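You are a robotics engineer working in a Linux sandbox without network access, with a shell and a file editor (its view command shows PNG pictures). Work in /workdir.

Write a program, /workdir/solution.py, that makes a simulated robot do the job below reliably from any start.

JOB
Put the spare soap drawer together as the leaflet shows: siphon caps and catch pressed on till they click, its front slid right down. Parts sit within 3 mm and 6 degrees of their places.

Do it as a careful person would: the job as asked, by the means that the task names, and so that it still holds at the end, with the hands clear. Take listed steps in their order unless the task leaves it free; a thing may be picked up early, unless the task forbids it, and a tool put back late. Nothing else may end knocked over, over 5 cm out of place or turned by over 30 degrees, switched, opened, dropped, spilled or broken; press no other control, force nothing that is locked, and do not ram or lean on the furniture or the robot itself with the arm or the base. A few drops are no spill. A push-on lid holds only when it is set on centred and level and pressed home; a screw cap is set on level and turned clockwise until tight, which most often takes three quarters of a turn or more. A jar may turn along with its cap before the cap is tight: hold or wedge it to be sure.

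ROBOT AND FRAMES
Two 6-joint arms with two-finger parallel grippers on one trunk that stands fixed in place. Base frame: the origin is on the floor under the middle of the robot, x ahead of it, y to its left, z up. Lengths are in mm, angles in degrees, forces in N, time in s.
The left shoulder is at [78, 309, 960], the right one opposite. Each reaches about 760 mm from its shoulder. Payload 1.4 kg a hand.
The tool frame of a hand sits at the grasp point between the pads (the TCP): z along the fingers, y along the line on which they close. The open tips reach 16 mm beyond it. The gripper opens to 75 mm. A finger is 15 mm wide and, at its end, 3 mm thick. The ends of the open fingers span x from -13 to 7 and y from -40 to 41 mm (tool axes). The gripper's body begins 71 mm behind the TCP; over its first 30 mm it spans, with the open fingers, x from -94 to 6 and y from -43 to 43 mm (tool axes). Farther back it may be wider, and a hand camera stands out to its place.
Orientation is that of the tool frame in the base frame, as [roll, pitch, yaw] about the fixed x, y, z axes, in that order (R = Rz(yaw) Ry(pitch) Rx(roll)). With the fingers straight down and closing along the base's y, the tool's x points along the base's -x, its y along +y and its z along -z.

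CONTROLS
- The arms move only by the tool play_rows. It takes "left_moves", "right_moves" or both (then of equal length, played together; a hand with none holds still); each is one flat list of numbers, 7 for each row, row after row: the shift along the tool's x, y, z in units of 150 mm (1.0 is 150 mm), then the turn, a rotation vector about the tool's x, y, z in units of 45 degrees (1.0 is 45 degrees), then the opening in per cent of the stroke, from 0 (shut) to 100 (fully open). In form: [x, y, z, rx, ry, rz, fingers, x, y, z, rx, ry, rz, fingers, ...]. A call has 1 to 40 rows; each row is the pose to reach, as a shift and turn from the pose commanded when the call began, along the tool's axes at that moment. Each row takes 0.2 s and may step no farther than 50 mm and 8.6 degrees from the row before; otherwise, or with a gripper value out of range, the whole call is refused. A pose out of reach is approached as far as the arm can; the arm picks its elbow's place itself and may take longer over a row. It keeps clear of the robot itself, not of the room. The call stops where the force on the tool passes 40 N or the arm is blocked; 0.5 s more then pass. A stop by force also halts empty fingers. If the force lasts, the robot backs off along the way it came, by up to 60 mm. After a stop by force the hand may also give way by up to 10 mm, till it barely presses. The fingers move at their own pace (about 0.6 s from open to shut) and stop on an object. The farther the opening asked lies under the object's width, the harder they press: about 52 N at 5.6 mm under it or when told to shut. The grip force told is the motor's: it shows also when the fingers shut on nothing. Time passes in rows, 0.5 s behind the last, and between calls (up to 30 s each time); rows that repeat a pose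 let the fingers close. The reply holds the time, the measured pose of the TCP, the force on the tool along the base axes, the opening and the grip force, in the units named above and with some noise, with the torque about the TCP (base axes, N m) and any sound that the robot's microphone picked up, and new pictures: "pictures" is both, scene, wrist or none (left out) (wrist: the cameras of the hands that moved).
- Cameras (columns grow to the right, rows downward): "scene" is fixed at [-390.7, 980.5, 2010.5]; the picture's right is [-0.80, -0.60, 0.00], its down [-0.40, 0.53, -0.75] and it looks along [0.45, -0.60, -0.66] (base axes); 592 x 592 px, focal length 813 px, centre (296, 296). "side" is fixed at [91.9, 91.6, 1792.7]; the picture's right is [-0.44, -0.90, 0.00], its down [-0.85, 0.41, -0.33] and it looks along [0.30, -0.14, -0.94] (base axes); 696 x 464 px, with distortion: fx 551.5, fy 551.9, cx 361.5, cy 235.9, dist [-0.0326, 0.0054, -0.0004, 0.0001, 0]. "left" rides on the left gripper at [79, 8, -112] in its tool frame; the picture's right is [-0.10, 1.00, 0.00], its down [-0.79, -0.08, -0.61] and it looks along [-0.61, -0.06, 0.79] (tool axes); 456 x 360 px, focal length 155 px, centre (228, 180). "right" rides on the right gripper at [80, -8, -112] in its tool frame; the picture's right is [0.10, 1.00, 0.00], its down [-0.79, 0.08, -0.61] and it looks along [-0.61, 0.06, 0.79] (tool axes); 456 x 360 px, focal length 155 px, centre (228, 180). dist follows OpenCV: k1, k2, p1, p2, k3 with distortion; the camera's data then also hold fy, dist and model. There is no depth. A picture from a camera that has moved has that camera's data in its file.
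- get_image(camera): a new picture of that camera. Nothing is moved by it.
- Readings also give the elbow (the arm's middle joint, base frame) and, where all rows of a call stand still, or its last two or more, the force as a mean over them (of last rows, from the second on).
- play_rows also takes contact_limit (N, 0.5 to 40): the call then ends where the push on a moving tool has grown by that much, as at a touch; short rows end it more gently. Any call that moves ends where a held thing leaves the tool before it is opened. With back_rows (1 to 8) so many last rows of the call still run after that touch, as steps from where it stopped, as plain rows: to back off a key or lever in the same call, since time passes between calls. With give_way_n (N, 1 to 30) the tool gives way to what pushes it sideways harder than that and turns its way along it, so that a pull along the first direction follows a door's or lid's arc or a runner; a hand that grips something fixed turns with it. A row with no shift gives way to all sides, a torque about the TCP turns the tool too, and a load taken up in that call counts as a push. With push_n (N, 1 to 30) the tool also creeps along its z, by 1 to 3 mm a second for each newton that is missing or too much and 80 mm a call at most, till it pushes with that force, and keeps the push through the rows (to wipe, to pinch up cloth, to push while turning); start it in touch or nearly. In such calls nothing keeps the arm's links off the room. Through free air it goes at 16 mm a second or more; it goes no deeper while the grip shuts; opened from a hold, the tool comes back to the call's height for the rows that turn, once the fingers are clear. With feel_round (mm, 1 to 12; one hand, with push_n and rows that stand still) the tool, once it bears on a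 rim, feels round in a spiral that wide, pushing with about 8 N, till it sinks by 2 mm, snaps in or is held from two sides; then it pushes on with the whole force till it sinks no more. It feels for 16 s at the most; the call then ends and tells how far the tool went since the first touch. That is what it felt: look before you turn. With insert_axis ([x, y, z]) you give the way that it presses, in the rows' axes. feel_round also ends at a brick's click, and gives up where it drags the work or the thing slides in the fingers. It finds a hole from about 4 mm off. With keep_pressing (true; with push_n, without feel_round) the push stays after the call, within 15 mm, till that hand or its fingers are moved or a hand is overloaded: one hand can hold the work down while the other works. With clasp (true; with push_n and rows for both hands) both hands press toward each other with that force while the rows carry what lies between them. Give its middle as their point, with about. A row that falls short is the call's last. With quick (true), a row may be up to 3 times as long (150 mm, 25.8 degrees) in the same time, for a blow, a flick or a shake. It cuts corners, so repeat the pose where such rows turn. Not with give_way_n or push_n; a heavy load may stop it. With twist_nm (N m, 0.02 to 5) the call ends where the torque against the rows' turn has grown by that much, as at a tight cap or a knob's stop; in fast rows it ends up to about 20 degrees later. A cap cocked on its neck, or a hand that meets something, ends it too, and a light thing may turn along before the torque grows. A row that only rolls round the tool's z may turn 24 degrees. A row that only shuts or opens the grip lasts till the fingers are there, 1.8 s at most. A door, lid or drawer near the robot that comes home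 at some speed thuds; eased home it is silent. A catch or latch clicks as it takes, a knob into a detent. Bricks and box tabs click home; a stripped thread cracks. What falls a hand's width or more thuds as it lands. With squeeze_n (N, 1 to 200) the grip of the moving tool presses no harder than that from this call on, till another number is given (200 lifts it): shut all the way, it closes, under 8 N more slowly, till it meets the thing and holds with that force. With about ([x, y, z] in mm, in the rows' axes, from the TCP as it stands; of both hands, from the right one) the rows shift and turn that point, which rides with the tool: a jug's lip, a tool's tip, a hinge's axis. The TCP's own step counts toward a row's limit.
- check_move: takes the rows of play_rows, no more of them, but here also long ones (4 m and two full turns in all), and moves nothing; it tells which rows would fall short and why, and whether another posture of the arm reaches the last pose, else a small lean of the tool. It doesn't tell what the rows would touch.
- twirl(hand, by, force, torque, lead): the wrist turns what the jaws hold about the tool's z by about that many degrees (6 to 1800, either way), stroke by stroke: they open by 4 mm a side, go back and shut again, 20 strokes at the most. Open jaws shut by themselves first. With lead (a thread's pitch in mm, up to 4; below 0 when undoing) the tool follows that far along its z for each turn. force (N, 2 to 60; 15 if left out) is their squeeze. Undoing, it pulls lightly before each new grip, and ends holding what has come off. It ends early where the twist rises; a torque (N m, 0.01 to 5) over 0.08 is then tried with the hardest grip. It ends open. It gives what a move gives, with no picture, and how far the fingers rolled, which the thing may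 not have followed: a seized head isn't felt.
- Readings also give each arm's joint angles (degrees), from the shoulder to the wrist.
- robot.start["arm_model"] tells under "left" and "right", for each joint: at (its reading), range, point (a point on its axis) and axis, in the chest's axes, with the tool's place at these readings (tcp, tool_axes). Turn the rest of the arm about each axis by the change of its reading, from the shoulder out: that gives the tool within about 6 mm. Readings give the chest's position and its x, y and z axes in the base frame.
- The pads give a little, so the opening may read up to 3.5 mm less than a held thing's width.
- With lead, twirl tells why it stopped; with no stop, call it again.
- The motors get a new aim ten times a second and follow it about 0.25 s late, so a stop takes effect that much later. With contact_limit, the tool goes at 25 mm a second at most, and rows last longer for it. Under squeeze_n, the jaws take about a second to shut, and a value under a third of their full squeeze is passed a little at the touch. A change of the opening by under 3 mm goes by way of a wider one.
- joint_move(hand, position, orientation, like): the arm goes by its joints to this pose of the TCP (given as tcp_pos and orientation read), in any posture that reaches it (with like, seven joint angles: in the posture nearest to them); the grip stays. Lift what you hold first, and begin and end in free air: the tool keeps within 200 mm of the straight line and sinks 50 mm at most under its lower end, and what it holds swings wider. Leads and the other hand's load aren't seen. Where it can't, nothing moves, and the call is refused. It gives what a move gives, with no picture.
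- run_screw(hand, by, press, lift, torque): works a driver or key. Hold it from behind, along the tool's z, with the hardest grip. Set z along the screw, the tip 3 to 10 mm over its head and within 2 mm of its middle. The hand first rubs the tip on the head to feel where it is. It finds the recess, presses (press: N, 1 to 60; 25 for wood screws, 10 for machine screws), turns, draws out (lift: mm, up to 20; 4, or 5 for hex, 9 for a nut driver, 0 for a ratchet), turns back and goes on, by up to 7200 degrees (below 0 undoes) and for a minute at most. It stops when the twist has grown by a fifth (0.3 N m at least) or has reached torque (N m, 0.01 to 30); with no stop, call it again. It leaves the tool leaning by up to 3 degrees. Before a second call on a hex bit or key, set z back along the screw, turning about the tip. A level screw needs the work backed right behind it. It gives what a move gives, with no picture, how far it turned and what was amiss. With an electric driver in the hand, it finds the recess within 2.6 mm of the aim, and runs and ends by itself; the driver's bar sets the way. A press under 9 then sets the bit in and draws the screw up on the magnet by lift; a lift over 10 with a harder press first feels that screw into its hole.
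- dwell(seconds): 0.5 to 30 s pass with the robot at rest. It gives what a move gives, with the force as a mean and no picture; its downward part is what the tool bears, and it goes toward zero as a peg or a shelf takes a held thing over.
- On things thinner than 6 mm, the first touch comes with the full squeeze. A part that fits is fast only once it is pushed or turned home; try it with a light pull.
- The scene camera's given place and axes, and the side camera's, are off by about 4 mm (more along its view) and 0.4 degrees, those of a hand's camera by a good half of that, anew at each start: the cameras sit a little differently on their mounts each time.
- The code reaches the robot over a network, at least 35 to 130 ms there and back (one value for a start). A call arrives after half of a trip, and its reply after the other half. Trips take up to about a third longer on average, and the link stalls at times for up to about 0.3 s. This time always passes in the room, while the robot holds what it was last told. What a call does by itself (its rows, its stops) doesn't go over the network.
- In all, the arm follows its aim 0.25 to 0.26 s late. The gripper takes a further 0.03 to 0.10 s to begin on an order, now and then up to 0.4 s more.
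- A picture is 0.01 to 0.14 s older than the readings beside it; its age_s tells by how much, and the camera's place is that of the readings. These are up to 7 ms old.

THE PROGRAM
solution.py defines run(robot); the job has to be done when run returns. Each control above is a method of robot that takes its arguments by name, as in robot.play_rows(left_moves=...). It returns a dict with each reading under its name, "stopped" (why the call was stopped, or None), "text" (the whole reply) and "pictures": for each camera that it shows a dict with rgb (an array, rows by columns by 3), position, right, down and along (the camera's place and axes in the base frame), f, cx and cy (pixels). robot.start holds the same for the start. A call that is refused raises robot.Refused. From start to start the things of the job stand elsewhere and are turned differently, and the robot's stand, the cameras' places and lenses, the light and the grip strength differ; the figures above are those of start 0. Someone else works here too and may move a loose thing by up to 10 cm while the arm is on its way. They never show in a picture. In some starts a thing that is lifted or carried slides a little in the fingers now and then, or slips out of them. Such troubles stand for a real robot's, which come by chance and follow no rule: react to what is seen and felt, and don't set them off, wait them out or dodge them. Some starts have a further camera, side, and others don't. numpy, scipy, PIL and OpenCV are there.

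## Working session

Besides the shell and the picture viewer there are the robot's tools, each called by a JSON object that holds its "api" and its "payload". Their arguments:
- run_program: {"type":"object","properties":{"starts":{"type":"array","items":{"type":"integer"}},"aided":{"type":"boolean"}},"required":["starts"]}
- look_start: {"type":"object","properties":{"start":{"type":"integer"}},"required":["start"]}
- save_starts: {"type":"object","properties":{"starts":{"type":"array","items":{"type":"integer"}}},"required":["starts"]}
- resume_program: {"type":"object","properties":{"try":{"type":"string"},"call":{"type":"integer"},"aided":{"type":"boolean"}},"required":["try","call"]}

Start 0 reads:
t: 0.0
left_tcp_pos: [276.6, 438.6, 958.5]
left_orientation: [179.4, -0.4, -179.9]
left_contact_force: [0.3, 0.6, -0.2]
left_wrist_torque: [0.03, 0.02, 0.01]
left_gripper_width: 75.0
left_grasp_force: 0.1
left_joint angles: [-27.6, 5.3, 0.0, 104.0, 70.7, 90.7, -27.5]
left_elbow: [99.0, 320.7, 1222.4]
right_tcp_pos: [243.7, -485.4, 958.9]
right_orientation: [-179.6, -0.4, 179.9]
right_contact_force: [0.1, 0.1, -0.6]
right_wrist_torque: [0.01, 0.01, 0.01]
right_gripper_width: 75.1
right_grasp_force: 0.1
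right_joint angles: [-38.9, 5.0, 0.0, 104.3, 70.8, 90.5, -38.8]
right_elbow: [92.8, -327.3, 1225.1]
chest position: [0.1, 0.2, 960.1]
chest axes: [[1.0, 0.0, 0.0], [0.0, 1.0, 0.0], [0.0, 0.0, 1.0]]
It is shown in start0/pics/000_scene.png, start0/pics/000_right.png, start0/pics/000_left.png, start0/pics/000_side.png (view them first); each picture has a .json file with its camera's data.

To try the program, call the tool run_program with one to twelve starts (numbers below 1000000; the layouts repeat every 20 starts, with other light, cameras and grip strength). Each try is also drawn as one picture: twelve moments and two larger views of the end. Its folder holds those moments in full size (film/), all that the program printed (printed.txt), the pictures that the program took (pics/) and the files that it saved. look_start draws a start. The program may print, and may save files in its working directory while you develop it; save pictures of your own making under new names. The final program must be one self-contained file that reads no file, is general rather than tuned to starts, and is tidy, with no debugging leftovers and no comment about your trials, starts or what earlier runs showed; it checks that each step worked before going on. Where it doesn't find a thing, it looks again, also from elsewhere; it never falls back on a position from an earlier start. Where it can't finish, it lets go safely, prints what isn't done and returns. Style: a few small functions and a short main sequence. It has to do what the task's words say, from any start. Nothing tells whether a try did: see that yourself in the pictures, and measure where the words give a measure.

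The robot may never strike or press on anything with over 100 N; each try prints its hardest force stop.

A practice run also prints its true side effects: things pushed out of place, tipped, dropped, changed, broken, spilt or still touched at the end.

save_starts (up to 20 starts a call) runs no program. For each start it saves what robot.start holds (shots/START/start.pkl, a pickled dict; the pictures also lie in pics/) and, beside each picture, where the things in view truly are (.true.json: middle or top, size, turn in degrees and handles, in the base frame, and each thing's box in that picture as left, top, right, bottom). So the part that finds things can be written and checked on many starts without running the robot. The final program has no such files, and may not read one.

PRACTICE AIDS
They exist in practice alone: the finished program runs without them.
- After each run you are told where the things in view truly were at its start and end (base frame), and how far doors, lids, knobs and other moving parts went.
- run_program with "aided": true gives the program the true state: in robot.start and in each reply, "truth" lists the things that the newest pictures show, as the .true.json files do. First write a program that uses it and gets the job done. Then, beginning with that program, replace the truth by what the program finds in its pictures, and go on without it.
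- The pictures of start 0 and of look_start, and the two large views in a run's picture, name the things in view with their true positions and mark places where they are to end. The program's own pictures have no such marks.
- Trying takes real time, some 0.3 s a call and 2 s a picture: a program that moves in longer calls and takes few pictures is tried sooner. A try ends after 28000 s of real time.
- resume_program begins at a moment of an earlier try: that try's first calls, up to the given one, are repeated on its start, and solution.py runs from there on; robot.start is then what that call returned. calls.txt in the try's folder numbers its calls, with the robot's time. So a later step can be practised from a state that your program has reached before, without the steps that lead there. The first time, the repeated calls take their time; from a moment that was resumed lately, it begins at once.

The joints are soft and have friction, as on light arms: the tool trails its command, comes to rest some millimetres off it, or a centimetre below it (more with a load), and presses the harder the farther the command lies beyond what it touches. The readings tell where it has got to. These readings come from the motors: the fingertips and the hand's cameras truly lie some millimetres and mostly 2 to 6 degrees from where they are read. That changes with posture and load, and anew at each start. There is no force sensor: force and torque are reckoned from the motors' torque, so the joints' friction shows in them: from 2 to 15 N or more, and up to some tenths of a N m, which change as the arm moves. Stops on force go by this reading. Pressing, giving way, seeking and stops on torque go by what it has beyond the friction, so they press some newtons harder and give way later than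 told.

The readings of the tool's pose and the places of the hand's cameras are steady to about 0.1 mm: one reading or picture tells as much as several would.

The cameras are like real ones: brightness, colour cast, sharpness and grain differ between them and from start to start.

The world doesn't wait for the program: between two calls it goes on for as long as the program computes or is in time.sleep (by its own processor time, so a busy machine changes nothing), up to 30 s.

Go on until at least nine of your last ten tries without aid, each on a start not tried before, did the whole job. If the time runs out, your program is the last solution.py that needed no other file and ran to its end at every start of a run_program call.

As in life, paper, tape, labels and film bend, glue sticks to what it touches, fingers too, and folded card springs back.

```bash
cd /workdir; ls -laR . | head -50; for f in start0/pics/*.json; do echo $f; cat $f; echo; done; nproc; free -g; python3 -c "import cv2, scipy, numpy; print(cv2.__version__, scipy.__version__, numpy.__version__)"; pip list 2>/dev/null
```

```text
.:
total 16
drwxr-xr-x  4 agent agent 4096 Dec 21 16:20 .
drwxr-xr-x 22 root  root  4096 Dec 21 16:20 ..
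drwxr-xr-x  2 agent agent 4096 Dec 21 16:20 pics
drwxr-xr-x  3 agent agent 4096 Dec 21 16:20 start0

./pics:
total 8
drwxr-xr-x 2 agent agent 4096 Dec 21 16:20 .
drwxr-xr-x 4 agent agent 4096 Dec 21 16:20 ..

./start0:
total 12
drwxr-xr-x 3 agent agent 4096 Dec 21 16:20 .
drwxr-xr-x 4 agent agent 4096 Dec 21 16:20 ..
drwxr-xr-x 2 agent agent 4096 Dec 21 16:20 pics

./start0/pics:
total 1300
drwxr-xr-x 2 agent agent   4096 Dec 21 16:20 .
drwxr-xr-x 3 agent agent   4096 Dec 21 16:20 ..
-rw-r--r-- 1 agent agent    196 Jan  1  1970 000_left.json
-rw-r--r-- 1 agent agent 191689 Jan  1  1970 000_left.png
-rw-r--r-- 1 agent agent    198 Jan  1  1970 000_right.json
-rw-r--r-- 1 agent agent 202736 Jan  1  1970 000_right.png
-rw-r--r-- 1 agent agent    196 Jan  1  1970 000_scene.json
-rw-r--r-- 1 agent agent 465529 Jan  1  1970 000_scene.png
-rw-r--r-- 1 agent agent    273 Jan  1  1970 000_side.json
-rw-r--r-- 1 agent agent 441404 Jan  1  1970 000_side.png
start0/pics/000_left.json
{"position": [199.6, 444.8, 1069.8], "right": [0.0958, 0.9954, 0.0104], "down": [0.7919, -0.0825, 0.605], "along": [0.6031, -0.0497, -0.7961], "f": 154.9, "cx": 228.0, "cy": 180.0, "age_s": 0.129}
start0/pics/000_right.json
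{"position": [165.0, -493.6, 1070.9], "right": [-0.0956, 0.9954, -0.0056], "down": [0.7916, 0.0795, 0.6058], "along": [0.6035, 0.0534, -0.7956], "f": 154.9, "cx": 228.0, "cy": 180.0, "age_s": 0.118}
start0/pics/000_scene.json
{"position": [-390.7, 980.5, 2010.5], "right": [-0.7992, -0.6011, 0.0], "down": [-0.3985, 0.5298, -0.7487], "along": [0.45, -0.5983, -0.6629], "f": 813.3, "cx": 296.0, "cy": 296.0, "age_s": 0.111}
start0/pics/000_side.json
{"position": [91.9, 91.6, 1792.7], "right": [-0.4385, -0.8987, 0.0], "down": [-0.8489, 0.4142, -0.3283], "along": [0.2951, -0.144, -0.9446], "f": 551.5, "cx": 361.5, "cy": 235.9, "fy": 551.9, "dist": [-0.0326, 0.0054, -0.0004, 0.0001, 0], "model": "radial", "age_s": 0.106}
2
               total        used        free      shared  buff/cache   available
Mem:               3           0           3           0           0           3
Swap:              0           0           0
4.12.0 1.16.1 2.3.5
```

View /workdir/start0/pics/000_scene.png

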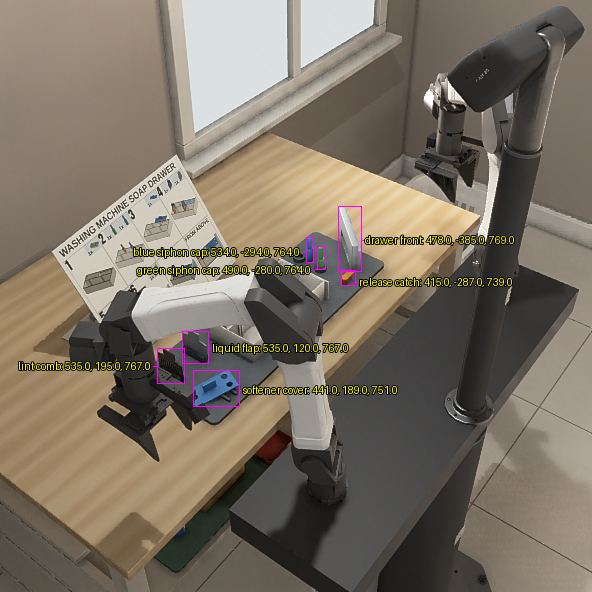

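View /workdir/start0/pics/000_right.png

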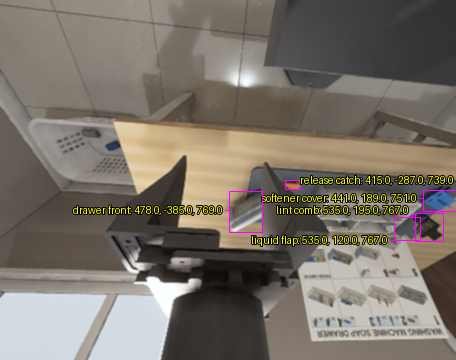

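View /workdir/start0/pics/000_left.png

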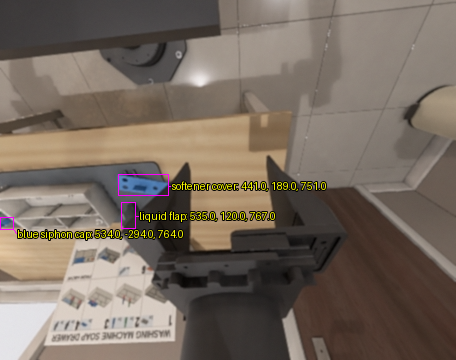

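View /workdir/start0/pics/000_side.png

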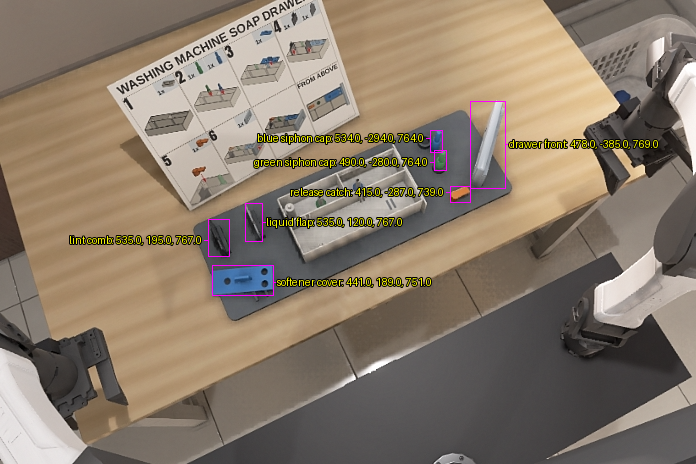

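{"api": "save_starts", "payload": {"starts": [0,1,2,3,4,5,6,7,8,9,10,11,12,13,14,15,16,17,18,19]}}

```text
shots/0: start.pkl, pics/000_scene.true.json, pics/000_right.true.json, pics/000_left.true.json, pics/000_side.true.json
shots/1: start.pkl, pics/000_scene.true.json, pics/000_right.true.json, pics/000_left.true.json, pics/000_side.true.json
shots/2: start.pkl, pics/000_scene.true.json, pics/000_right.true.json, pics/000_left.true.json, pics/000_side.true.json
shots/3: start.pkl, pics/000_scene.true.json, pics/000_right.true.json, pics/000_left.true.json, pics/000_side.true.json
shots/4: start.pkl, pics/000_scene.true.json, pics/000_right.true.json, pics/000_left.true.json, pics/000_side.true.json
shots/5: start.pkl, pics/000_scene.true.json, pics/000_right.true.json, pics/000_left.true.json, pics/000_side.true.json
shots/6: start.pkl, pics/000_scene.true.json, pics/000_right.true.json, pics/000_left.true.json, pics/000_side.true.json
shots/7: start.pkl, pics/000_scene.true.json, pics/000_right.true.json, pics/000_left.true.json, pics/000_side.true.json
shots/8: start.pkl, pics/000_scene.true.json, pics/000_right.true.json, pics/000_left.true.json, pics/000_side.true.json
shots/9: start.pkl, pics/000_scene.true.json, pics/000_right.true.json, pics/000_left.true.json, pics/000_side.true.json
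shots/10: start.pkl, pics/000_scene.true.json, pics/000_right.true.json, pics/000_left.true.json, pics/000_side.true.json
shots/11: start.pkl, pics/000_scene.true.json, pics/000_right.true.json, pics/000_left.true.json, pics/000_side.true.json
shots/12: start.pkl, pics/000_scene.true.json, pics/000_right.true.json, pics/000_left.true.json, pics/000_side.true.json
shots/13: start.pkl, pics/000_scene.true.json, pics/000_right.true.json, pics/000_left.true.json, pics/000_side.true.json
shots/14: start.pkl, pics/000_scene.true.json, pics/000_right.true.json, pics/000_left.true.json, pics/000_side.true.json
shots/15: start.pkl, pics/000_scene.true.json, pics/000_right.true.json, pics/000_left.true.json, pics/000_side.true.json
shots/16: start.pkl, pics/000_scene.true.json, pics/000_right.true.json, pics/000_left.true.json, pics/000_side.true.json
shots/17: start.pkl, pics/000_scene.true.json, pics/000_right.true.json, pics/000_left.true.json, pics/000_side.true.json
shots/18: start.pkl, pics/000_scene.true.json, pics/000_right.true.json, pics/000_left.true.json, pics/000_side.true.json
shots/19: start.pkl, pics/000_scene.true.json, pics/000_right.true.json, pics/000_left.true.json, pics/000_side.true.json
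```

{"api": "look_start", "payload": {"start": 1}}

```text
t: 0.0
left_tcp_pos: [266.9, 53.7, 961.1]
left_orientation: [-179.3, 0.0, 179.8]
left_contact_force: [-0.1, 0.2, 0.4]
left_wrist_torque: [0.0, -0.02, 0.0]
left_gripper_width: 74.8
left_grasp_force: 0.1
left_joint angles: [44.2, 17.1, 0.0, 89.2, 73.2, 89.4, 44.0]
left_elbow: [130.5, 230.5, 1210.3]
right_tcp_pos: [286.9, -169.2, 1020.1]
right_orientation: [179.7, -0.2, -179.9]
right_contact_force: [-0.3, 0.3, -0.6]
right_wrist_torque: [-0.01, 0.0, -0.03]
right_gripper_width: 74.9
right_grasp_force: 0.0
right_joint angles: [25.6, 6.9, 0.0, 88.2, 85.0, 89.6, 25.5]
right_elbow: [106.4, -277.5, 1222.9]
chest position: [0.1, -0.1, 960.0]
chest axes: [[1.0, 0.0, 0.0], [0.0, 1.0, 0.0], [0.0, 0.0, 1.0]]
pictures: runs/002_start1/pics/000_scene.png, runs/002_start1/pics/000_right.png, runs/002_start1/pics/000_left.png, runs/002_start1/pics/000_side.png
```

View /workdir/runs/002_start1/pics/000_side.png

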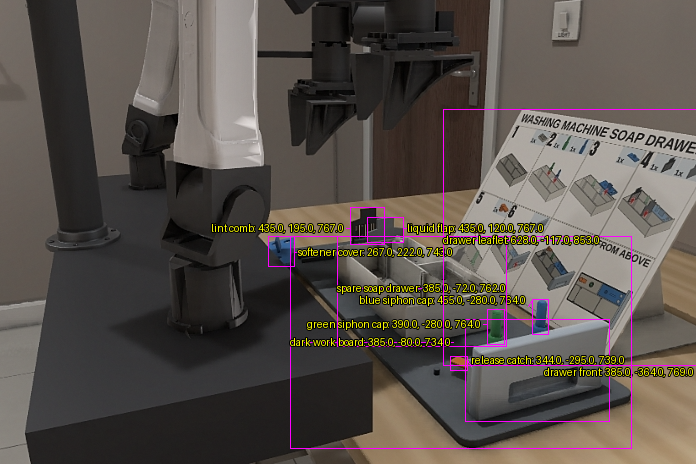

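View /workdir/runs/002_start1/pics/000_scene.png

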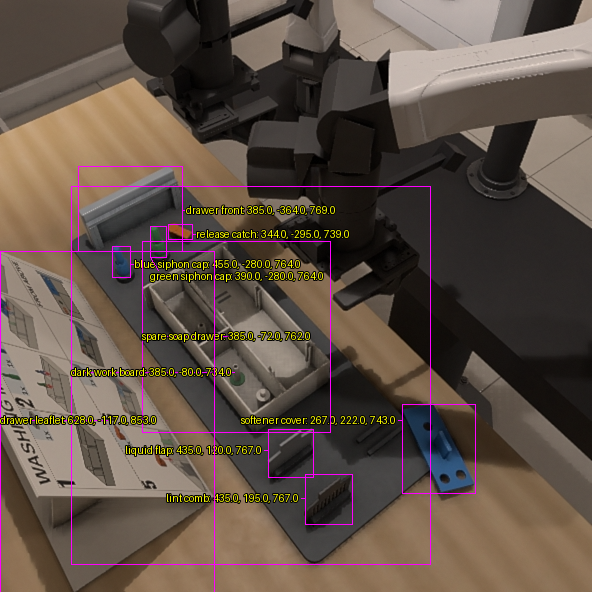

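```bash
cd /workdir; mkdir -p dev v; cat > dev/common.py <<'E'
import pickle, json, glob, numpy as np, cv2
def load(s): return pickle.load(open(f'/workdir/shots/{s}/start.pkl','rb'))
def truth(s):
    T={}
    for f in glob.glob(f'/workdir/shots/{s}/pics/*.true.json'):
        for t in json.load(open(f))['things']: T[t['name']]=t
    return T
def save(name,rgb): cv2.imwrite('/workdir/v/'+name, np.ascontiguousarray(rgb[...,::-1]))
E
cd dev; python3 -c "
from common import *
for s in range(20):
    d=load(s);T=truth(s)
    print('START',s,{c:(p['rgb'].shape[:2],np.round(p['position']).tolist(),p['f']) for c,p in d['pictures'].items()})
    for n,t in sorted(T.items()): print('   ',n,t['centre'],t['size'],t['yaw'],t['tilt'],t['foot_top_z'],{k:v for k,v in t.items() if k not in('name','centre','size','yaw','tilt','foot_top_z','box')})
"
```

```text
START 0 {'scene': ((592, 592), [-391.0, 980.0, 2010.0], 813.3), 'right': ((360, 456), [165.0, -494.0, 1071.0], 154.9), 'left': ((360, 456), [200.0, 445.0, 1070.0], 154.9), 'side': ((464, 696), [92.0, 92.0, 1793.0], 551.5)}
    blue siphon cap [534.0, -294.0, 764.0] [19.0, 19.0, 69.0] 83.0 0 [730.0, 799.0] {}
    drawer front [478.0, -385.0, 769.0] [24.0, 164.0, 78.0] 46.0 0 [730.0, 808.0] {}
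    green siphon cap [490.0, -280.0, 764.0] [19.0, 19.0, 69.0] -90.0 0 [730.0, 799.0] {}
    lint comb [535.0, 195.0, 767.0] [3.0, 69.0, 74.0] -90.0 0 [730.0, 804.0] {}
    liquid flap [535.0, 120.0, 767.0] [3.0, 69.0, 74.0] -90.0 0 [730.0, 804.0] {}
    release catch [415.0, -287.0, 739.0] [41.0, 18.0, 18.0] -90.0 0 [730.0, 748.0] {}
    softener cover [441.0, 189.0, 751.0] [124.0, 49.0, 28.0] -112.0 7 [728.0, 773.0] {}
START 1 {'scene': ((592, 592), [638.0, 381.0, 1558.0], 662.5), 'right': ((360, 456), [208.0, -177.0, 1132.0], 154.9), 'left': ((360, 456), [186.0, 65.0, 1072.0], 154.9), 'side': ((464, 696), [-11.0, -822.0, 1090.0], 616.0)}
    blue siphon cap [455.0, -280.0, 764.0] [19.0, 19.0, 69.0] -90.0 0 [730.0, 799.0] {}
    dark work board [385.0, -80.0, 734.0] [640.0, 220.0, 28.0] -90.0 0 [720.0, 748.0] {}
    drawer front [385.0, -364.0, 769.0] [24.0, 164.0, 78.0] -90.0 0 [730.0, 808.0] {}
    drawer leaflet [628.0, -117.0, 853.0] [420.0, 193.0, 265.0] -92.0 0 [720.0, 985.0] {}
    green siphon cap [390.0, -280.0, 764.0] [19.0, 19.0, 69.0] -90.0 0 [730.0, 799.0] {}
    lint comb [435.0, 195.0, 767.0] [3.0, 69.0, 74.0] -90.0 0 [730.0, 804.0] {}
    liquid flap [435.0, 120.0, 767.0] [3.0, 69.0, 74.0] -90.0 0 [730.0, 804.0] {}
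    release catch [344.0, -295.0, 739.0] [41.0, 18.0, 18.0] 113.0 0 [730.0, 748.0] {}
    softener cover [267.0, 222.0, 743.0] [124.0, 49.0, 28.0] 70.0 12 [720.0, 765.0] {}
    spare soap drawer [385.0, -72.0, 762.0] [263.0, 148.0, 64.0] -90.0 0 [730.0, 794.0] {}
START 2 {'scene': ((592, 592), [-434.0, -777.0, 2188.0], 813.3), 'right': ((360, 456), [237.0, -245.0, 1137.0], 154.9), 'left': ((360, 456), [213.0, 428.0, 1112.0], 154.9), 'side': ((464, 696), [365.0, 116.0, 1818.0], 564.6)}
    blue siphon cap [455.0, -280.0, 764.0] [19.0, 19.0, 69.0] -90.0 0 [730.0, 799.0] {}
    dark work board [385.0, -80.0, 734.0] [640.0, 220.0, 28.0] -90.0 0 [720.0, 748.0] {}
    drawer front [383.0, -377.0, 769.0] [24.0, 164.0, 78.0] 98.0 0 [730.0, 808.0] {}
    green siphon cap [390.0, -280.0, 764.0] [19.0, 19.0, 69.0] -90.0 0 [730.0, 799.0] {}
    lint comb [435.0, 195.0, 767.0] [3.0, 69.0, 74.0] -90.0 0 [730.0, 804.0] {}
    liquid flap [435.0, 120.0, 767.0] [3.0, 69.0, 74.0] -90.0 0 [730.0, 804.0] {}
    release catch [317.0, -280.0, 739.0] [41.0, 18.0, 18.0] 144.0 0 [730.0, 748.0] {}
    softener cover [262.0, 68.0, 741.0] [124.0, 49.0, 28.0] 81.0 13 [720.0, 763.0] {}
    spare soap drawer [385.0, -72.0, 762.0] [263.0, 148.0, 64.0] -90.0 0 [730.0, 794.0] {}
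START 3 {'scene': ((592, 592), [679.0, 701.0, 1363.0], 550.8), 'right': ((360, 456), [192.0, -38.0, 1071.0], 154.9), 'left': ((360, 456), [199.0, 289.0, 1069.0], 154.9), 'side': ((464, 696), [-510.0, 1252.0, 1744.0], 616.0)}
    blue siphon cap [405.0, -130.0, 764.0] [19.0, 19.0, 69.0] -90.0 0 [730.0, 799.0] {}
    dark work board [335.0, 70.0, 734.0] [640.0, 220.0, 28.0] -90.0 0 [720.0, 748.0] {}
    drawer front [348.0, -230.0, 769.0] [24.0, 164.0, 78.0] -55.0 0 [730.0, 808.0] {}
    drawer leaflet [608.0, 159.0, 853.0] [420.0, 193.0, 265.0] -95.0 0 [720.0, 985.0] {}
    green siphon cap [340.0, -130.0, 764.0] [19.0, 19.0, 69.0] -90.0 0 [730.0, 799.0] {}
    lint comb [385.0, 345.0, 767.0] [3.0, 69.0, 74.0] -90.0 0 [730.0, 804.0] {}
    liquid flap [385.0, 270.0, 767.0] [3.0, 69.0, 74.0] -90.0 0 [730.0, 804.0] {}
    release catch [273.0, -117.0, 739.0] [41.0, 18.0, 18.0] -84.0 0 [730.0, 748.0] {}
    softener cover [234.0, 383.0, 744.0] [124.0, 49.0, 28.0] -128.0 0 [730.0, 758.0] {}
    spare soap drawer [335.0, 79.0, 762.0] [263.0, 148.0, 64.0] -90.0 0 [730.0, 794.0] {}
START 4 {'scene': ((592, 592), [800.0, -656.0, 1360.0], 619.2), 'right': ((360, 456), [167.0, -487.0, 1092.0], 154.9), 'left': ((360, 456), [226.0, 138.0, 1071.0], 154.9), 'side': ((464, 696), [93.0, -349.0, 1740.0], 562.9)}
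    blue siphon cap [405.0, -280.0, 764.0] [19.0, 19.0, 69.0] -90.0 0 [730.0, 799.0] {}
    dark work board [335.0, -80.0, 734.0] [640.0, 220.0, 28.0] -90.0 0 [720.0, 748.0] {}
    drawer front [335.0, -364.0, 769.0] [24.0, 164.0, 78.0] -90.0 0 [730.0, 808.0] {}
    drawer leaflet [613.0, -57.0, 853.0] [420.0, 193.0, 265.0] -80.0 0 [720.0, 985.0] {}
    green siphon cap [340.0, -280.0, 764.0] [19.0, 19.0, 69.0] -90.0 0 [730.0, 799.0] {}
    lint comb [385.0, 195.0, 767.0] [3.0, 69.0, 74.0] -90.0 0 [730.0, 804.0] {}
    liquid flap [385.0, 120.0, 767.0] [3.0, 69.0, 74.0] -90.0 0 [730.0, 804.0] {}
    release catch [295.0, -274.0, 739.0] [41.0, 18.0, 18.0] 143.0 0 [730.0, 748.0] {}
    softener cover [335.0, 277.0, 740.0] [124.0, 49.0, 28.0] -64.0 6 [720.0, 761.0] {}
    spare soap drawer [335.0, -72.0, 762.0] [263.0, 148.0, 64.0] -90.0 0 [730.0, 794.0] {}
START 5 {'scene': ((592, 592), [62.0, 737.0, 1359.0], 744.7), 'right': ((360, 456), [203.0, -439.0, 1119.0], 154.9), 'left': ((360, 456), [249.0, 224.0, 1104.0], 154.9), 'side': ((464, 696), [690.0, 148.0, 1759.0], 568.8)}
    blue siphon cap [488.0, -200.0, 764.0] [19.0, 19.0, 69.0] -48.0 0 [730.0, 799.0] {}
    dark work board [435.0, 20.0, 734.0] [640.0, 220.0, 28.0] -90.0 0 [720.0, 748.0] {}
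    drawer front [435.0, -264.0, 769.0] [24.0, 164.0, 78.0] -90.0 0 [730.0, 808.0] {}
    drawer leaflet [697.0, 80.0, 853.0] [420.0, 193.0, 265.0] -98.0 0 [720.0, 985.0] {}
    green siphon cap [440.0, -180.0, 764.0] [19.0, 19.0, 69.0] -90.0 0 [730.0, 799.0] {}
    lint comb [485.0, 295.0, 767.0] [3.0, 69.0, 74.0] -90.0 0 [730.0, 804.0] {}
    liquid flap [485.0, 220.0, 767.0] [3.0, 69.0, 74.0] -90.0 0 [730.0, 804.0] {}
    release catch [365.0, -186.0, 739.0] [41.0, 18.0, 18.0] -90.0 0 [730.0, 748.0] {}
    softener cover [504.0, 384.0, 734.0] [124.0, 49.0, 28.0] 163.0 0 [720.0, 748.0] {}
    spare soap drawer [435.0, 29.0, 762.0] [263.0, 148.0, 64.0] -90.0 0 [730.0, 794.0] {}
START 6 {'scene': ((592, 592), [-452.0, 1024.0, 2041.0], 813.3), 'right': ((360, 456), [196.0, -454.0, 1070.0], 154.9), 'left': ((360, 456), [226.0, 549.0, 1072.0], 154.9), 'side': ((464, 696), [158.0, -4.0, 1842.0], 519.7)}
    blue siphon cap [505.0, -180.0, 764.0] [19.0, 19.0, 69.0] -90.0 0 [730.0, 799.0] {}
    drawer front [435.0, -264.0, 769.0] [24.0, 164.0, 78.0] -90.0 0 [730.0, 808.0] {}
    green siphon cap [440.0, -180.0, 764.0] [19.0, 19.0, 69.0] -90.0 0 [730.0, 799.0] {}
    lint comb [485.0, 295.0, 767.0] [3.0, 69.0, 74.0] -90.0 0 [730.0, 804.0] {}
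    liquid flap [485.0, 220.0, 767.0] [3.0, 69.0, 74.0] -90.0 0 [730.0, 804.0] {}
    release catch [365.0, -187.0, 739.0] [41.0, 18.0, 18.0] -90.0 0 [730.0, 748.0] {}
    softener cover [360.0, 225.0, 749.0] [124.0, 49.0, 28.0] -23.0 12 [730.0, 768.0] {}
START 7 {'scene': ((592, 592), [722.0, 440.0, 1650.0], 644.1), 'right': ((360, 456), [217.0, -410.0, 1071.0], 154.9), 'left': ((360, 456), [131.0, 515.0, 1071.0], 154.9), 'side': ((464, 696), [13.0, 164.0, 1778.0], 589.2)}
    blue siphon cap [455.0, -130.0, 764.0] [19.0, 19.0, 69.0] -90.0 0 [730.0, 799.0] {}
    drawer front [392.0, -230.0, 769.0] [24.0, 164.0, 78.0] -147.0 0 [730.0, 808.0] {}
    green siphon cap [390.0, -130.0, 764.0] [19.0, 19.0, 69.0] -90.0 0 [730.0, 799.0] {}
    lint comb [435.0, 345.0, 767.0] [3.0, 69.0, 74.0] -90.0 0 [730.0, 804.0] {}
    liquid flap [435.0, 270.0, 767.0] [3.0, 69.0, 74.0] -90.0 0 [730.0, 804.0] {}
    release catch [315.0, -136.0, 739.0] [41.0, 18.0, 18.0] -90.0 0 [730.0, 748.0] {}
    softener cover [468.0, 407.0, 741.0] [124.0, 49.0, 28.0] 165.0 11 [720.0, 762.0] {}
START 8 {'scene': ((592, 592), [830.0, -261.0, 1491.0], 666.3), 'right': ((360, 456), [253.0, -221.0, 1072.0], 154.9), 'left': ((360, 456), [238.0, 109.0, 1072.0], 154.9), 'side': ((464, 696), [244.0, 766.0, 1181.0], 616.0)}
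    blue siphon cap [455.0, -230.0, 764.0] [19.0, 19.0, 69.0] -90.0 0 [730.0, 799.0] {}
    dark work board [385.0, -30.0, 734.0] [640.0, 220.0, 28.0] -90.0 0 [720.0, 748.0] {}
    drawer front [385.0, -314.0, 769.0] [24.0, 164.0, 78.0] -90.0 0 [730.0, 808.0] {}
    drawer leaflet [662.0, -91.0, 853.0] [420.0, 193.0, 265.0] -103.0 0 [720.0, 985.0] {}
    green siphon cap [390.0, -230.0, 764.0] [19.0, 19.0, 69.0] -90.0 0 [730.0, 799.0] {}
    lint comb [435.0, 245.0, 767.0] [3.0, 69.0, 74.0] -90.0 0 [730.0, 804.0] {}
    liquid flap [435.0, 170.0, 767.0] [3.0, 69.0, 74.0] -90.0 0 [730.0, 804.0] {}
    release catch [315.0, -237.0, 739.0] [41.0, 18.0, 18.0] -90.0 0 [730.0, 748.0] {}
    softener cover [236.0, 14.0, 734.0] [124.0, 49.0, 28.0] 90.0 0 [720.0, 748.0] {}
    spare soap drawer [385.0, -22.0, 762.0] [263.0, 148.0, 64.0] -90.0 0 [730.0, 794.0] {}
START 9 {'scene': ((592, 592), [-246.0, -472.0, 1384.0], 609.3), 'right': ((360, 456), [220.0, -155.0, 1130.0], 154.9), 'left': ((360, 456), [180.0, 476.0, 1070.0], 154.9), 'side': ((464, 696), [379.0, -172.0, 1775.0], 451.2)}
    blue siphon cap [455.0, -230.0, 764.0] [19.0, 19.0, 69.0] -90.0 0 [730.0, 799.0] {}
    dark work board [385.0, -30.0, 734.0] [640.0, 220.0, 28.0] -90.0 0 [720.0, 748.0] {}
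    drawer front [385.0, -314.0, 769.0] [24.0, 164.0, 78.0] -90.0 0 [730.0, 808.0] {}
    drawer leaflet [626.0, -58.0, 853.0] [420.0, 193.0, 265.0] -90.0 0 [720.0, 985.0] {}
    green siphon cap [390.0, -230.0, 764.0] [19.0, 19.0, 69.0] -90.0 0 [730.0, 799.0] {}
    lint comb [435.0, 245.0, 767.0] [3.0, 69.0, 74.0] -90.0 0 [730.0, 804.0] {}
    liquid flap [435.0, 170.0, 767.0] [3.0, 69.0, 74.0] -90.0 0 [730.0, 804.0] {}
    release catch [308.0, -252.0, 739.0] [41.0, 18.0, 18.0] -107.0 0 [730.0, 748.0] {}
    softener cover [352.0, 304.0, 742.0] [124.0, 49.0, 28.0] 100.0 7 [720.0, 765.0] {}
    spare soap drawer [385.0, -22.0, 762.0] [263.0, 148.0, 64.0] -90.0 0 [730.0, 794.0] {}
START 10 {'scene': ((592, 592), [884.0, 355.0, 1421.0], 582.9), 'right': ((360, 456), [151.0, -510.0, 1072.0], 154.9), 'left': ((360, 456), [242.0, 93.0, 1072.0], 154.9), 'side': ((464, 696), [193.0, -356.0, 1740.0], 603.2)}
    blue siphon cap [505.0, -330.0, 764.0] [19.0, 19.0, 69.0] -90.0 0 [730.0, 799.0] {}
    dark work board [435.0, -130.0, 734.0] [640.0, 220.0, 28.0] -90.0 0 [720.0, 748.0] {}
    drawer front [435.0, -414.0, 769.0] [24.0, 164.0, 78.0] -90.0 0 [730.0, 808.0] {}
    drawer leaflet [699.0, -108.0, 853.0] [420.0, 193.0, 265.0] -88.0 0 [720.0, 985.0] {}
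    green siphon cap [412.0, -334.0, 764.0] [19.0, 19.0, 69.0] -76.0 0 [730.0, 799.0] {}
    lint comb [485.0, 145.0, 767.0] [3.0, 69.0, 74.0] -90.0 0 [730.0, 804.0] {}
    liquid flap [485.0, 70.0, 767.0] [3.0, 69.0, 74.0] -90.0 0 [730.0, 804.0] {}
    release catch [365.0, -337.0, 739.0] [41.0, 18.0, 18.0] -90.0 0 [730.0, 748.0] {}
    softener cover [432.0, 218.0, 740.0] [124.0, 49.0, 28.0] -22.0 8 [720.0, 761.0] {}
    spare soap drawer [435.0, -122.0, 762.0] [263.0, 148.0, 64.0] -90.0 0 [730.0, 794.0] {}
START 11 {'scene': ((592, 592), [-531.0, 1115.0, 1788.0], 813.3), 'right': ((360, 456), [207.0, -437.0, 1070.0], 154.9), 'left': ((360, 456), [287.0, 277.0, 1071.0], 154.9), 'side': ((464, 696), [89.0, -30.0, 1789.0], 578.4)}
    blue siphon cap [405.0, -180.0, 764.0] [19.0, 19.0, 69.0] -90.0 0 [730.0, 799.0] {}
    dark work board [335.0, 20.0, 734.0] [640.0, 220.0, 28.0] -90.0 0 [720.0, 748.0] {}
    drawer front [342.0, -264.0, 769.0] [24.0, 164.0, 78.0] 96.0 0 [730.0, 808.0] {}
    green siphon cap [340.0, -180.0, 764.0] [19.0, 19.0, 69.0] -90.0 0 [730.0, 799.0] {}
    lint comb [385.0, 295.0, 767.0] [3.0, 69.0, 74.0] -90.0 0 [730.0, 804.0] {}
    liquid flap [385.0, 220.0, 767.0] [3.0, 69.0, 74.0] -90.0 0 [730.0, 804.0] {}
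    release catch [278.0, -176.0, 739.0] [41.0, 18.0, 18.0] 171.0 0 [730.0, 748.0] {}
    softener cover [270.0, 316.0, 747.0] [124.0, 49.0, 28.0] -74.0 7 [725.0, 770.0] {}
    spare soap drawer [335.0, 28.0, 762.0] [263.0, 148.0, 64.0] -90.0 0 [730.0, 794.0] {}
START 12 {'scene': ((592, 592), [780.0, -439.0, 1480.0], 638.2), 'right': ((360, 456), [240.0, -98.0, 1072.0], 154.9), 'left': ((360, 456), [174.0, 474.0, 1131.0], 154.9), 'side': ((464, 696), [7.0, -290.0, 2060.0], 616.0)}
    blue siphon cap [455.0, -230.0, 764.0] [19.0, 19.0, 69.0] -90.0 0 [730.0, 799.0] {}
    dark work board [385.0, -30.0, 734.0] [640.0, 220.0, 28.0] -90.0 0 [720.0, 748.0] {}
    drawer front [385.0, -314.0, 769.0] [24.0, 164.0, 78.0] -90.0 0 [730.0, 808.0] {}
    drawer leaflet [656.0, -113.0, 853.0] [420.0, 193.0, 265.0] -91.0 0 [720.0, 985.0] {}
    green siphon cap [390.0, -230.0, 764.0] [19.0, 19.0, 69.0] -90.0 0 [730.0, 799.0] {}
    lint comb [435.0, 245.0, 767.0] [3.0, 69.0, 74.0] -90.0 0 [730.0, 804.0] {}
    liquid flap [435.0, 170.0, 767.0] [3.0, 69.0, 74.0] -90.0 0 [730.0, 804.0] {}
    release catch [348.0, -237.0, 739.0] [41.0, 18.0, 18.0] 121.0 0 [730.0, 748.0] {}
    softener cover [332.0, 321.0, 741.0] [124.0, 49.0, 28.0] -61.0 6 [720.0, 762.0] {}
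    spare soap drawer [385.0, -22.0, 762.0] [263.0, 148.0, 64.0] -90.0 0 [730.0, 794.0] {}
START 13 {'scene': ((592, 592), [-434.0, 877.0, 2086.0], 813.3), 'right': ((360, 456), [295.0, -202.0, 1072.0], 154.9), 'left': ((360, 456), [192.0, 454.0, 1130.0], 154.9), 'side': ((464, 696), [561.0, -352.0, 2092.0], 616.0)}
    blue siphon cap [505.0, -280.0, 764.0] [19.0, 19.0, 69.0] -90.0 0 [730.0, 799.0] {}
    dark work board [435.0, -80.0, 734.0] [640.0, 220.0, 28.0] -90.0 0 [720.0, 748.0] {}
    drawer front [435.0, -364.0, 769.0] [24.0, 164.0, 78.0] -90.0 0 [730.0, 808.0] {}
    drawer leaflet [697.0, -100.0, 853.0] [420.0, 193.0, 265.0] -84.0 0 [720.0, 985.0] {}
    green siphon cap [440.0, -280.0, 764.0] [19.0, 19.0, 69.0] -90.0 0 [730.0, 799.0] {}
    lint comb [485.0, 195.0, 767.0] [3.0, 69.0, 74.0] -90.0 0 [730.0, 804.0] {}
    liquid flap [485.0, 120.0, 767.0] [3.0, 69.0, 74.0] -90.0 0 [730.0, 804.0] {}
    release catch [389.0, -288.0, 739.0] [41.0, 18.0, 18.0] 29.0 0 [730.0, 748.0] {}
    softener cover [522.0, 287.0, 740.0] [124.0, 49.0, 28.0] 122.0 5 [720.0, 760.0] {}
    spare soap drawer [435.0, -72.0, 762.0] [263.0, 148.0, 64.0] -90.0 0 [730.0, 794.0] {}
START 14 {'scene': ((592, 592), [640.0, 698.0, 1428.0], 656.4), 'right': ((360, 456), [207.0, -435.0, 1116.0], 154.9), 'left': ((360, 456), [239.0, 244.0, 1106.0], 154.9), 'side': ((464, 696), [21.0, -53.0, 1777.0], 616.0)}
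    blue siphon cap [455.0, -180.0, 764.0] [19.0, 19.0, 69.0] -90.0 0 [730.0, 799.0] {}
    dark work board [385.0, 20.0, 734.0] [640.0, 220.0, 28.0] -90.0 0 [720.0, 748.0] {}
    drawer front [385.0, -264.0, 769.0] [24.0, 164.0, 78.0] -90.0 0 [730.0, 808.0] {}
    green siphon cap [390.0, -180.0, 764.0] [19.0, 19.0, 69.0] -90.0 0 [730.0, 799.0] {}
    lint comb [435.0, 295.0, 767.0] [3.0, 69.0, 74.0] -90.0 0 [730.0, 804.0] {}
    liquid flap [435.0, 220.0, 767.0] [3.0, 69.0, 74.0] -90.0 0 [730.0, 804.0] {}
    release catch [315.0, -186.0, 739.0] [41.0, 18.0, 18.0] -90.0 0 [730.0, 748.0] {}
    softener cover [473.0, 378.0, 740.0] [124.0, 49.0, 28.0] 34.0 6 [720.0, 760.0] {}
    spare soap drawer [385.0, 29.0, 762.0] [263.0, 148.0, 64.0] -90.0 0 [730.0, 794.0] {}
START 15 {'scene': ((592, 592), [-277.0, -342.0, 1546.0], 474.3), 'right': ((360, 456), [221.0, -405.0, 1069.0], 154.9), 'left': ((360, 456), [196.0, 288.0, 1070.0], 154.9), 'side': ((464, 696), [392.0, -61.0, 1819.0], 518.0)}
    blue siphon cap [405.0, -130.0, 764.0] [19.0, 19.0, 69.0] -90.0 0 [730.0, 799.0] {}
    dark work board [335.0, 70.0, 734.0] [640.0, 220.0, 28.0] -90.0 0 [720.0, 748.0] {}
    drawer front [347.0, -240.0, 769.0] [24.0, 164.0, 78.0] 84.0 0 [730.0, 808.0] {}
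    drawer leaflet [615.0, 114.0, 853.0] [420.0, 193.0, 265.0] -102.0 0 [720.0, 985.0] {}
    green siphon cap [359.0, -113.0, 764.0] [19.0, 19.0, 69.0] 154.0 0 [730.0, 799.0] {}
    lint comb [385.0, 345.0, 767.0] [3.0, 69.0, 74.0] -90.0 0 [730.0, 804.0] {}
    liquid flap [385.0, 270.0, 767.0] [3.0, 69.0, 74.0] -90.0 0 [730.0, 804.0] {}
    release catch [265.0, -136.0, 739.0] [41.0, 18.0, 18.0] -90.0 0 [730.0, 748.0] {}
    softener cover [285.0, 340.0, 751.0] [124.0, 49.0, 28.0] -77.0 7 [728.0, 773.0] {}
    spare soap drawer [335.0, 79.0, 762.0] [263.0, 148.0, 64.0] -90.0 0 [730.0, 794.0] {}
START 16 {'scene': ((592, 592), [800.0, 332.0, 1443.0], 571.4), 'right': ((360, 456), [233.0, -124.0, 1072.0], 154.9), 'left': ((360, 456), [221.0, 152.0, 1071.0], 154.9), 'side': ((464, 696), [-1.0, 781.0, 1125.0], 616.0)}
    blue siphon cap [405.0, -180.0, 764.0] [19.0, 19.0, 69.0] -90.0 0 [730.0, 799.0] {}
    dark work board [335.0, 20.0, 734.0] [640.0, 220.0, 28.0] -90.0 0 [720.0, 748.0] {}
    drawer front [325.0, -283.0, 769.0] [24.0, 164.0, 78.0] 89.0 0 [730.0, 808.0] {}
    drawer leaflet [586.0, -56.0, 853.0] [420.0, 193.0, 265.0] -95.0 0 [720.0, 985.0] {}
    green siphon cap [340.0, -180.0, 764.0] [19.0, 19.0, 69.0] -90.0 0 [730.0, 799.0] {}
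    lint comb [385.0, 295.0, 767.0] [3.0, 69.0, 74.0] -90.0 0 [730.0, 804.0] {}
    liquid flap [385.0, 220.0, 767.0] [3.0, 69.0, 74.0] -90.0 0 [730.0, 804.0] {}
    release catch [265.0, -186.0, 739.0] [41.0, 18.0, 18.0] -90.0 0 [730.0, 748.0] {}
    softener cover [230.0, 265.0, 749.0] [124.0, 49.0, 28.0] -110.0 21 [720.0, 778.0] {}
    spare soap drawer [335.0, 29.0, 762.0] [263.0, 148.0, 64.0] -90.0 0 [730.0, 794.0] {}
START 17 {'scene': ((592, 592), [814.0, 153.0, 1591.0], 609.0), 'right': ((360, 456), [239.0, -101.0, 1073.0], 154.9), 'left': ((360, 456), [255.0, 218.0, 1070.0], 154.9), 'side': ((464, 696), [104.0, 396.0, 2023.0], 616.0)}
    blue siphon cap [455.0, -180.0, 764.0] [19.0, 19.0, 69.0] -90.0 0 [730.0, 799.0] {}
    dark work board [385.0, 20.0, 734.0] [640.0, 220.0, 28.0] -90.0 0 [720.0, 748.0] {}
    drawer front [385.0, -264.0, 769.0] [24.0, 164.0, 78.0] -90.0 0 [730.0, 808.0] {}
    drawer leaflet [671.0, 26.0, 853.0] [420.0, 193.0, 265.0] -101.0 0 [720.0, 985.0] {}
    green siphon cap [363.0, -174.0, 764.0] [19.0, 19.0, 69.0] 24.0 0 [730.0, 799.0] {}
    lint comb [435.0, 295.0, 767.0] [3.0, 69.0, 74.0] -90.0 0 [730.0, 804.0] {}
    liquid flap [435.0, 220.0, 767.0] [3.0, 69.0, 74.0] -90.0 0 [730.0, 804.0] {}
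    release catch [315.0, -186.0, 739.0] [41.0, 18.0, 18.0] -90.0 0 [730.0, 748.0] {}
    softener cover [344.0, 293.0, 750.0] [124.0, 49.0, 28.0] -99.0 7 [728.0, 773.0] {}
    spare soap drawer [385.0, 29.0, 762.0] [263.0, 148.0, 64.0] -90.0 0 [730.0, 794.0] {}
START 18 {'scene': ((592, 592), [713.0, 624.0, 1401.0], 671.3), 'right': ((360, 456), [249.0, -229.0, 1119.0], 154.9), 'left': ((360, 456), [216.0, 420.0, 1069.0], 154.9), 'side': ((464, 696), [91.0, 132.0, 1803.0], 564.5)}
    blue siphon cap [405.0, -330.0, 764.0] [19.0, 19.0, 69.0] -90.0 0 [730.0, 799.0] {}
    dark work board [335.0, -130.0, 734.0] [640.0, 220.0, 28.0] -90.0 0 [720.0, 748.0] {}
    drawer front [335.0, -414.0, 769.0] [24.0, 164.0, 78.0] -90.0 0 [730.0, 808.0] {}
    drawer leaflet [604.0, -56.0, 853.0] [420.0, 193.0, 265.0] -93.0 0 [720.0, 985.0] {}
    green siphon cap [340.0, -330.0, 764.0] [19.0, 19.0, 69.0] -90.0 0 [730.0, 799.0] {}
    lint comb [385.0, 145.0, 767.0] [3.0, 69.0, 74.0] -90.0 0 [730.0, 804.0] {}
    liquid flap [385.0, 70.0, 767.0] [3.0, 69.0, 74.0] -90.0 0 [730.0, 804.0] {}
    release catch [265.0, -337.0, 739.0] [41.0, 18.0, 18.0] -90.0 0 [730.0, 748.0] {}
    softener cover [403.0, 223.0, 739.0] [124.0, 49.0, 28.0] -10.0 12 [720.0, 758.0] {}
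    spare soap drawer [335.0, -122.0, 762.0] [263.0, 148.0, 64.0] -90.0 0 [730.0, 794.0] {}
START 19 {'scene': ((592, 592), [-534.0, 1011.0, 1683.0], 813.3), 'right': ((360, 456), [236.0, -245.0, 1133.0], 154.9), 'left': ((360, 456), [191.0, 54.0, 1071.0], 154.9), 'side': ((464, 696), [493.0, 266.0, 2035.0], 616.0)}
    blue siphon cap [455.0, -280.0, 764.0] [19.0, 19.0, 69.0] -90.0 0 [730.0, 799.0] {}
    dark work board [385.0, -80.0, 734.0] [640.0, 220.0, 28.0] -90.0 0 [720.0, 748.0] {}
    drawer front [402.0, -378.0, 769.0] [24.0, 164.0, 78.0] -58.0 0 [730.0, 808.0] {}
    drawer leaflet [656.0, -23.0, 853.0] [420.0, 193.0, 265.0] -96.0 0 [720.0, 985.0] {}
    green siphon cap [390.0, -280.0, 764.0] [19.0, 19.0, 69.0] -90.0 0 [730.0, 799.0] {}
    lint comb [435.0, 195.0, 767.0] [3.0, 69.0, 74.0] -90.0 0 [730.0, 804.0] {}
    liquid flap [435.0, 120.0, 767.0] [3.0, 69.0, 74.0] -90.0 0 [730.0, 804.0] {}
    release catch [352.0, -262.0, 739.0] [41.0, 18.0, 18.0] 108.0 0 [730.0, 748.0] {}
    softener cover [282.0, 140.0, 750.0] [124.0, 49.0, 28.0] -121.0 16 [720.0, 780.0] {}
    spare soap drawer [385.0, -72.0, 762.0] [263.0, 148.0, 64.0] -90.0 0 [730.0, 794.0] {}
```

```bash
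cd /workdir/dev; cat >> common.py <<'E'
def proj(p,X):
    X=np.atleast_2d(np.array(X,float))-p['position']
    x=X@p['right'];y=X@p['down'];z=X@p['along']
    x=x/z;y=y/z
    if 'dist' in p:
        k1,k2,p1,p2,k3=p['dist'];r=x*x+y*y;k=1+k1*r+k2*r*r+k3*r**3
        x,y=x*k+2*p1*x*y+p2*(r+2*x*x),y*k+p1*(r+2*y*y)+2*p2*x*y
    return np.c_[p['f']*x+p['cx'],p.get('fy',p['f'])*y+p['cy']]
E
python3 -c "
from common import *
ims=[]
for s in range(20):
    d=load(s)
    ims.append(cv2.resize(d['pictures']['scene']['rgb'],(400,400),interpolation=cv2.INTER_AREA))
save('scenes.png',np.vstack([np.hstack(ims[i*5:i*5+5]) for i in range(4)]))
ims=[]
for s in range(20):
    d=load(s)
    ims.append(cv2.resize(d['pictures']['side']['rgb'],(480,320),interpolation=cv2.INTER_AREA))
save('sides.png',np.vstack([np.hstack(ims[i*4:i*4+4]) for i in range(5)]))
d=load(0);im=d['pictures']['side']['rgb']
save('s0.png',cv2.resize(im[0:330,90:530],None,fx=4,fy=4,interpolation=cv2.INTER_CUBIC))
"
```

```text
(no output)
```

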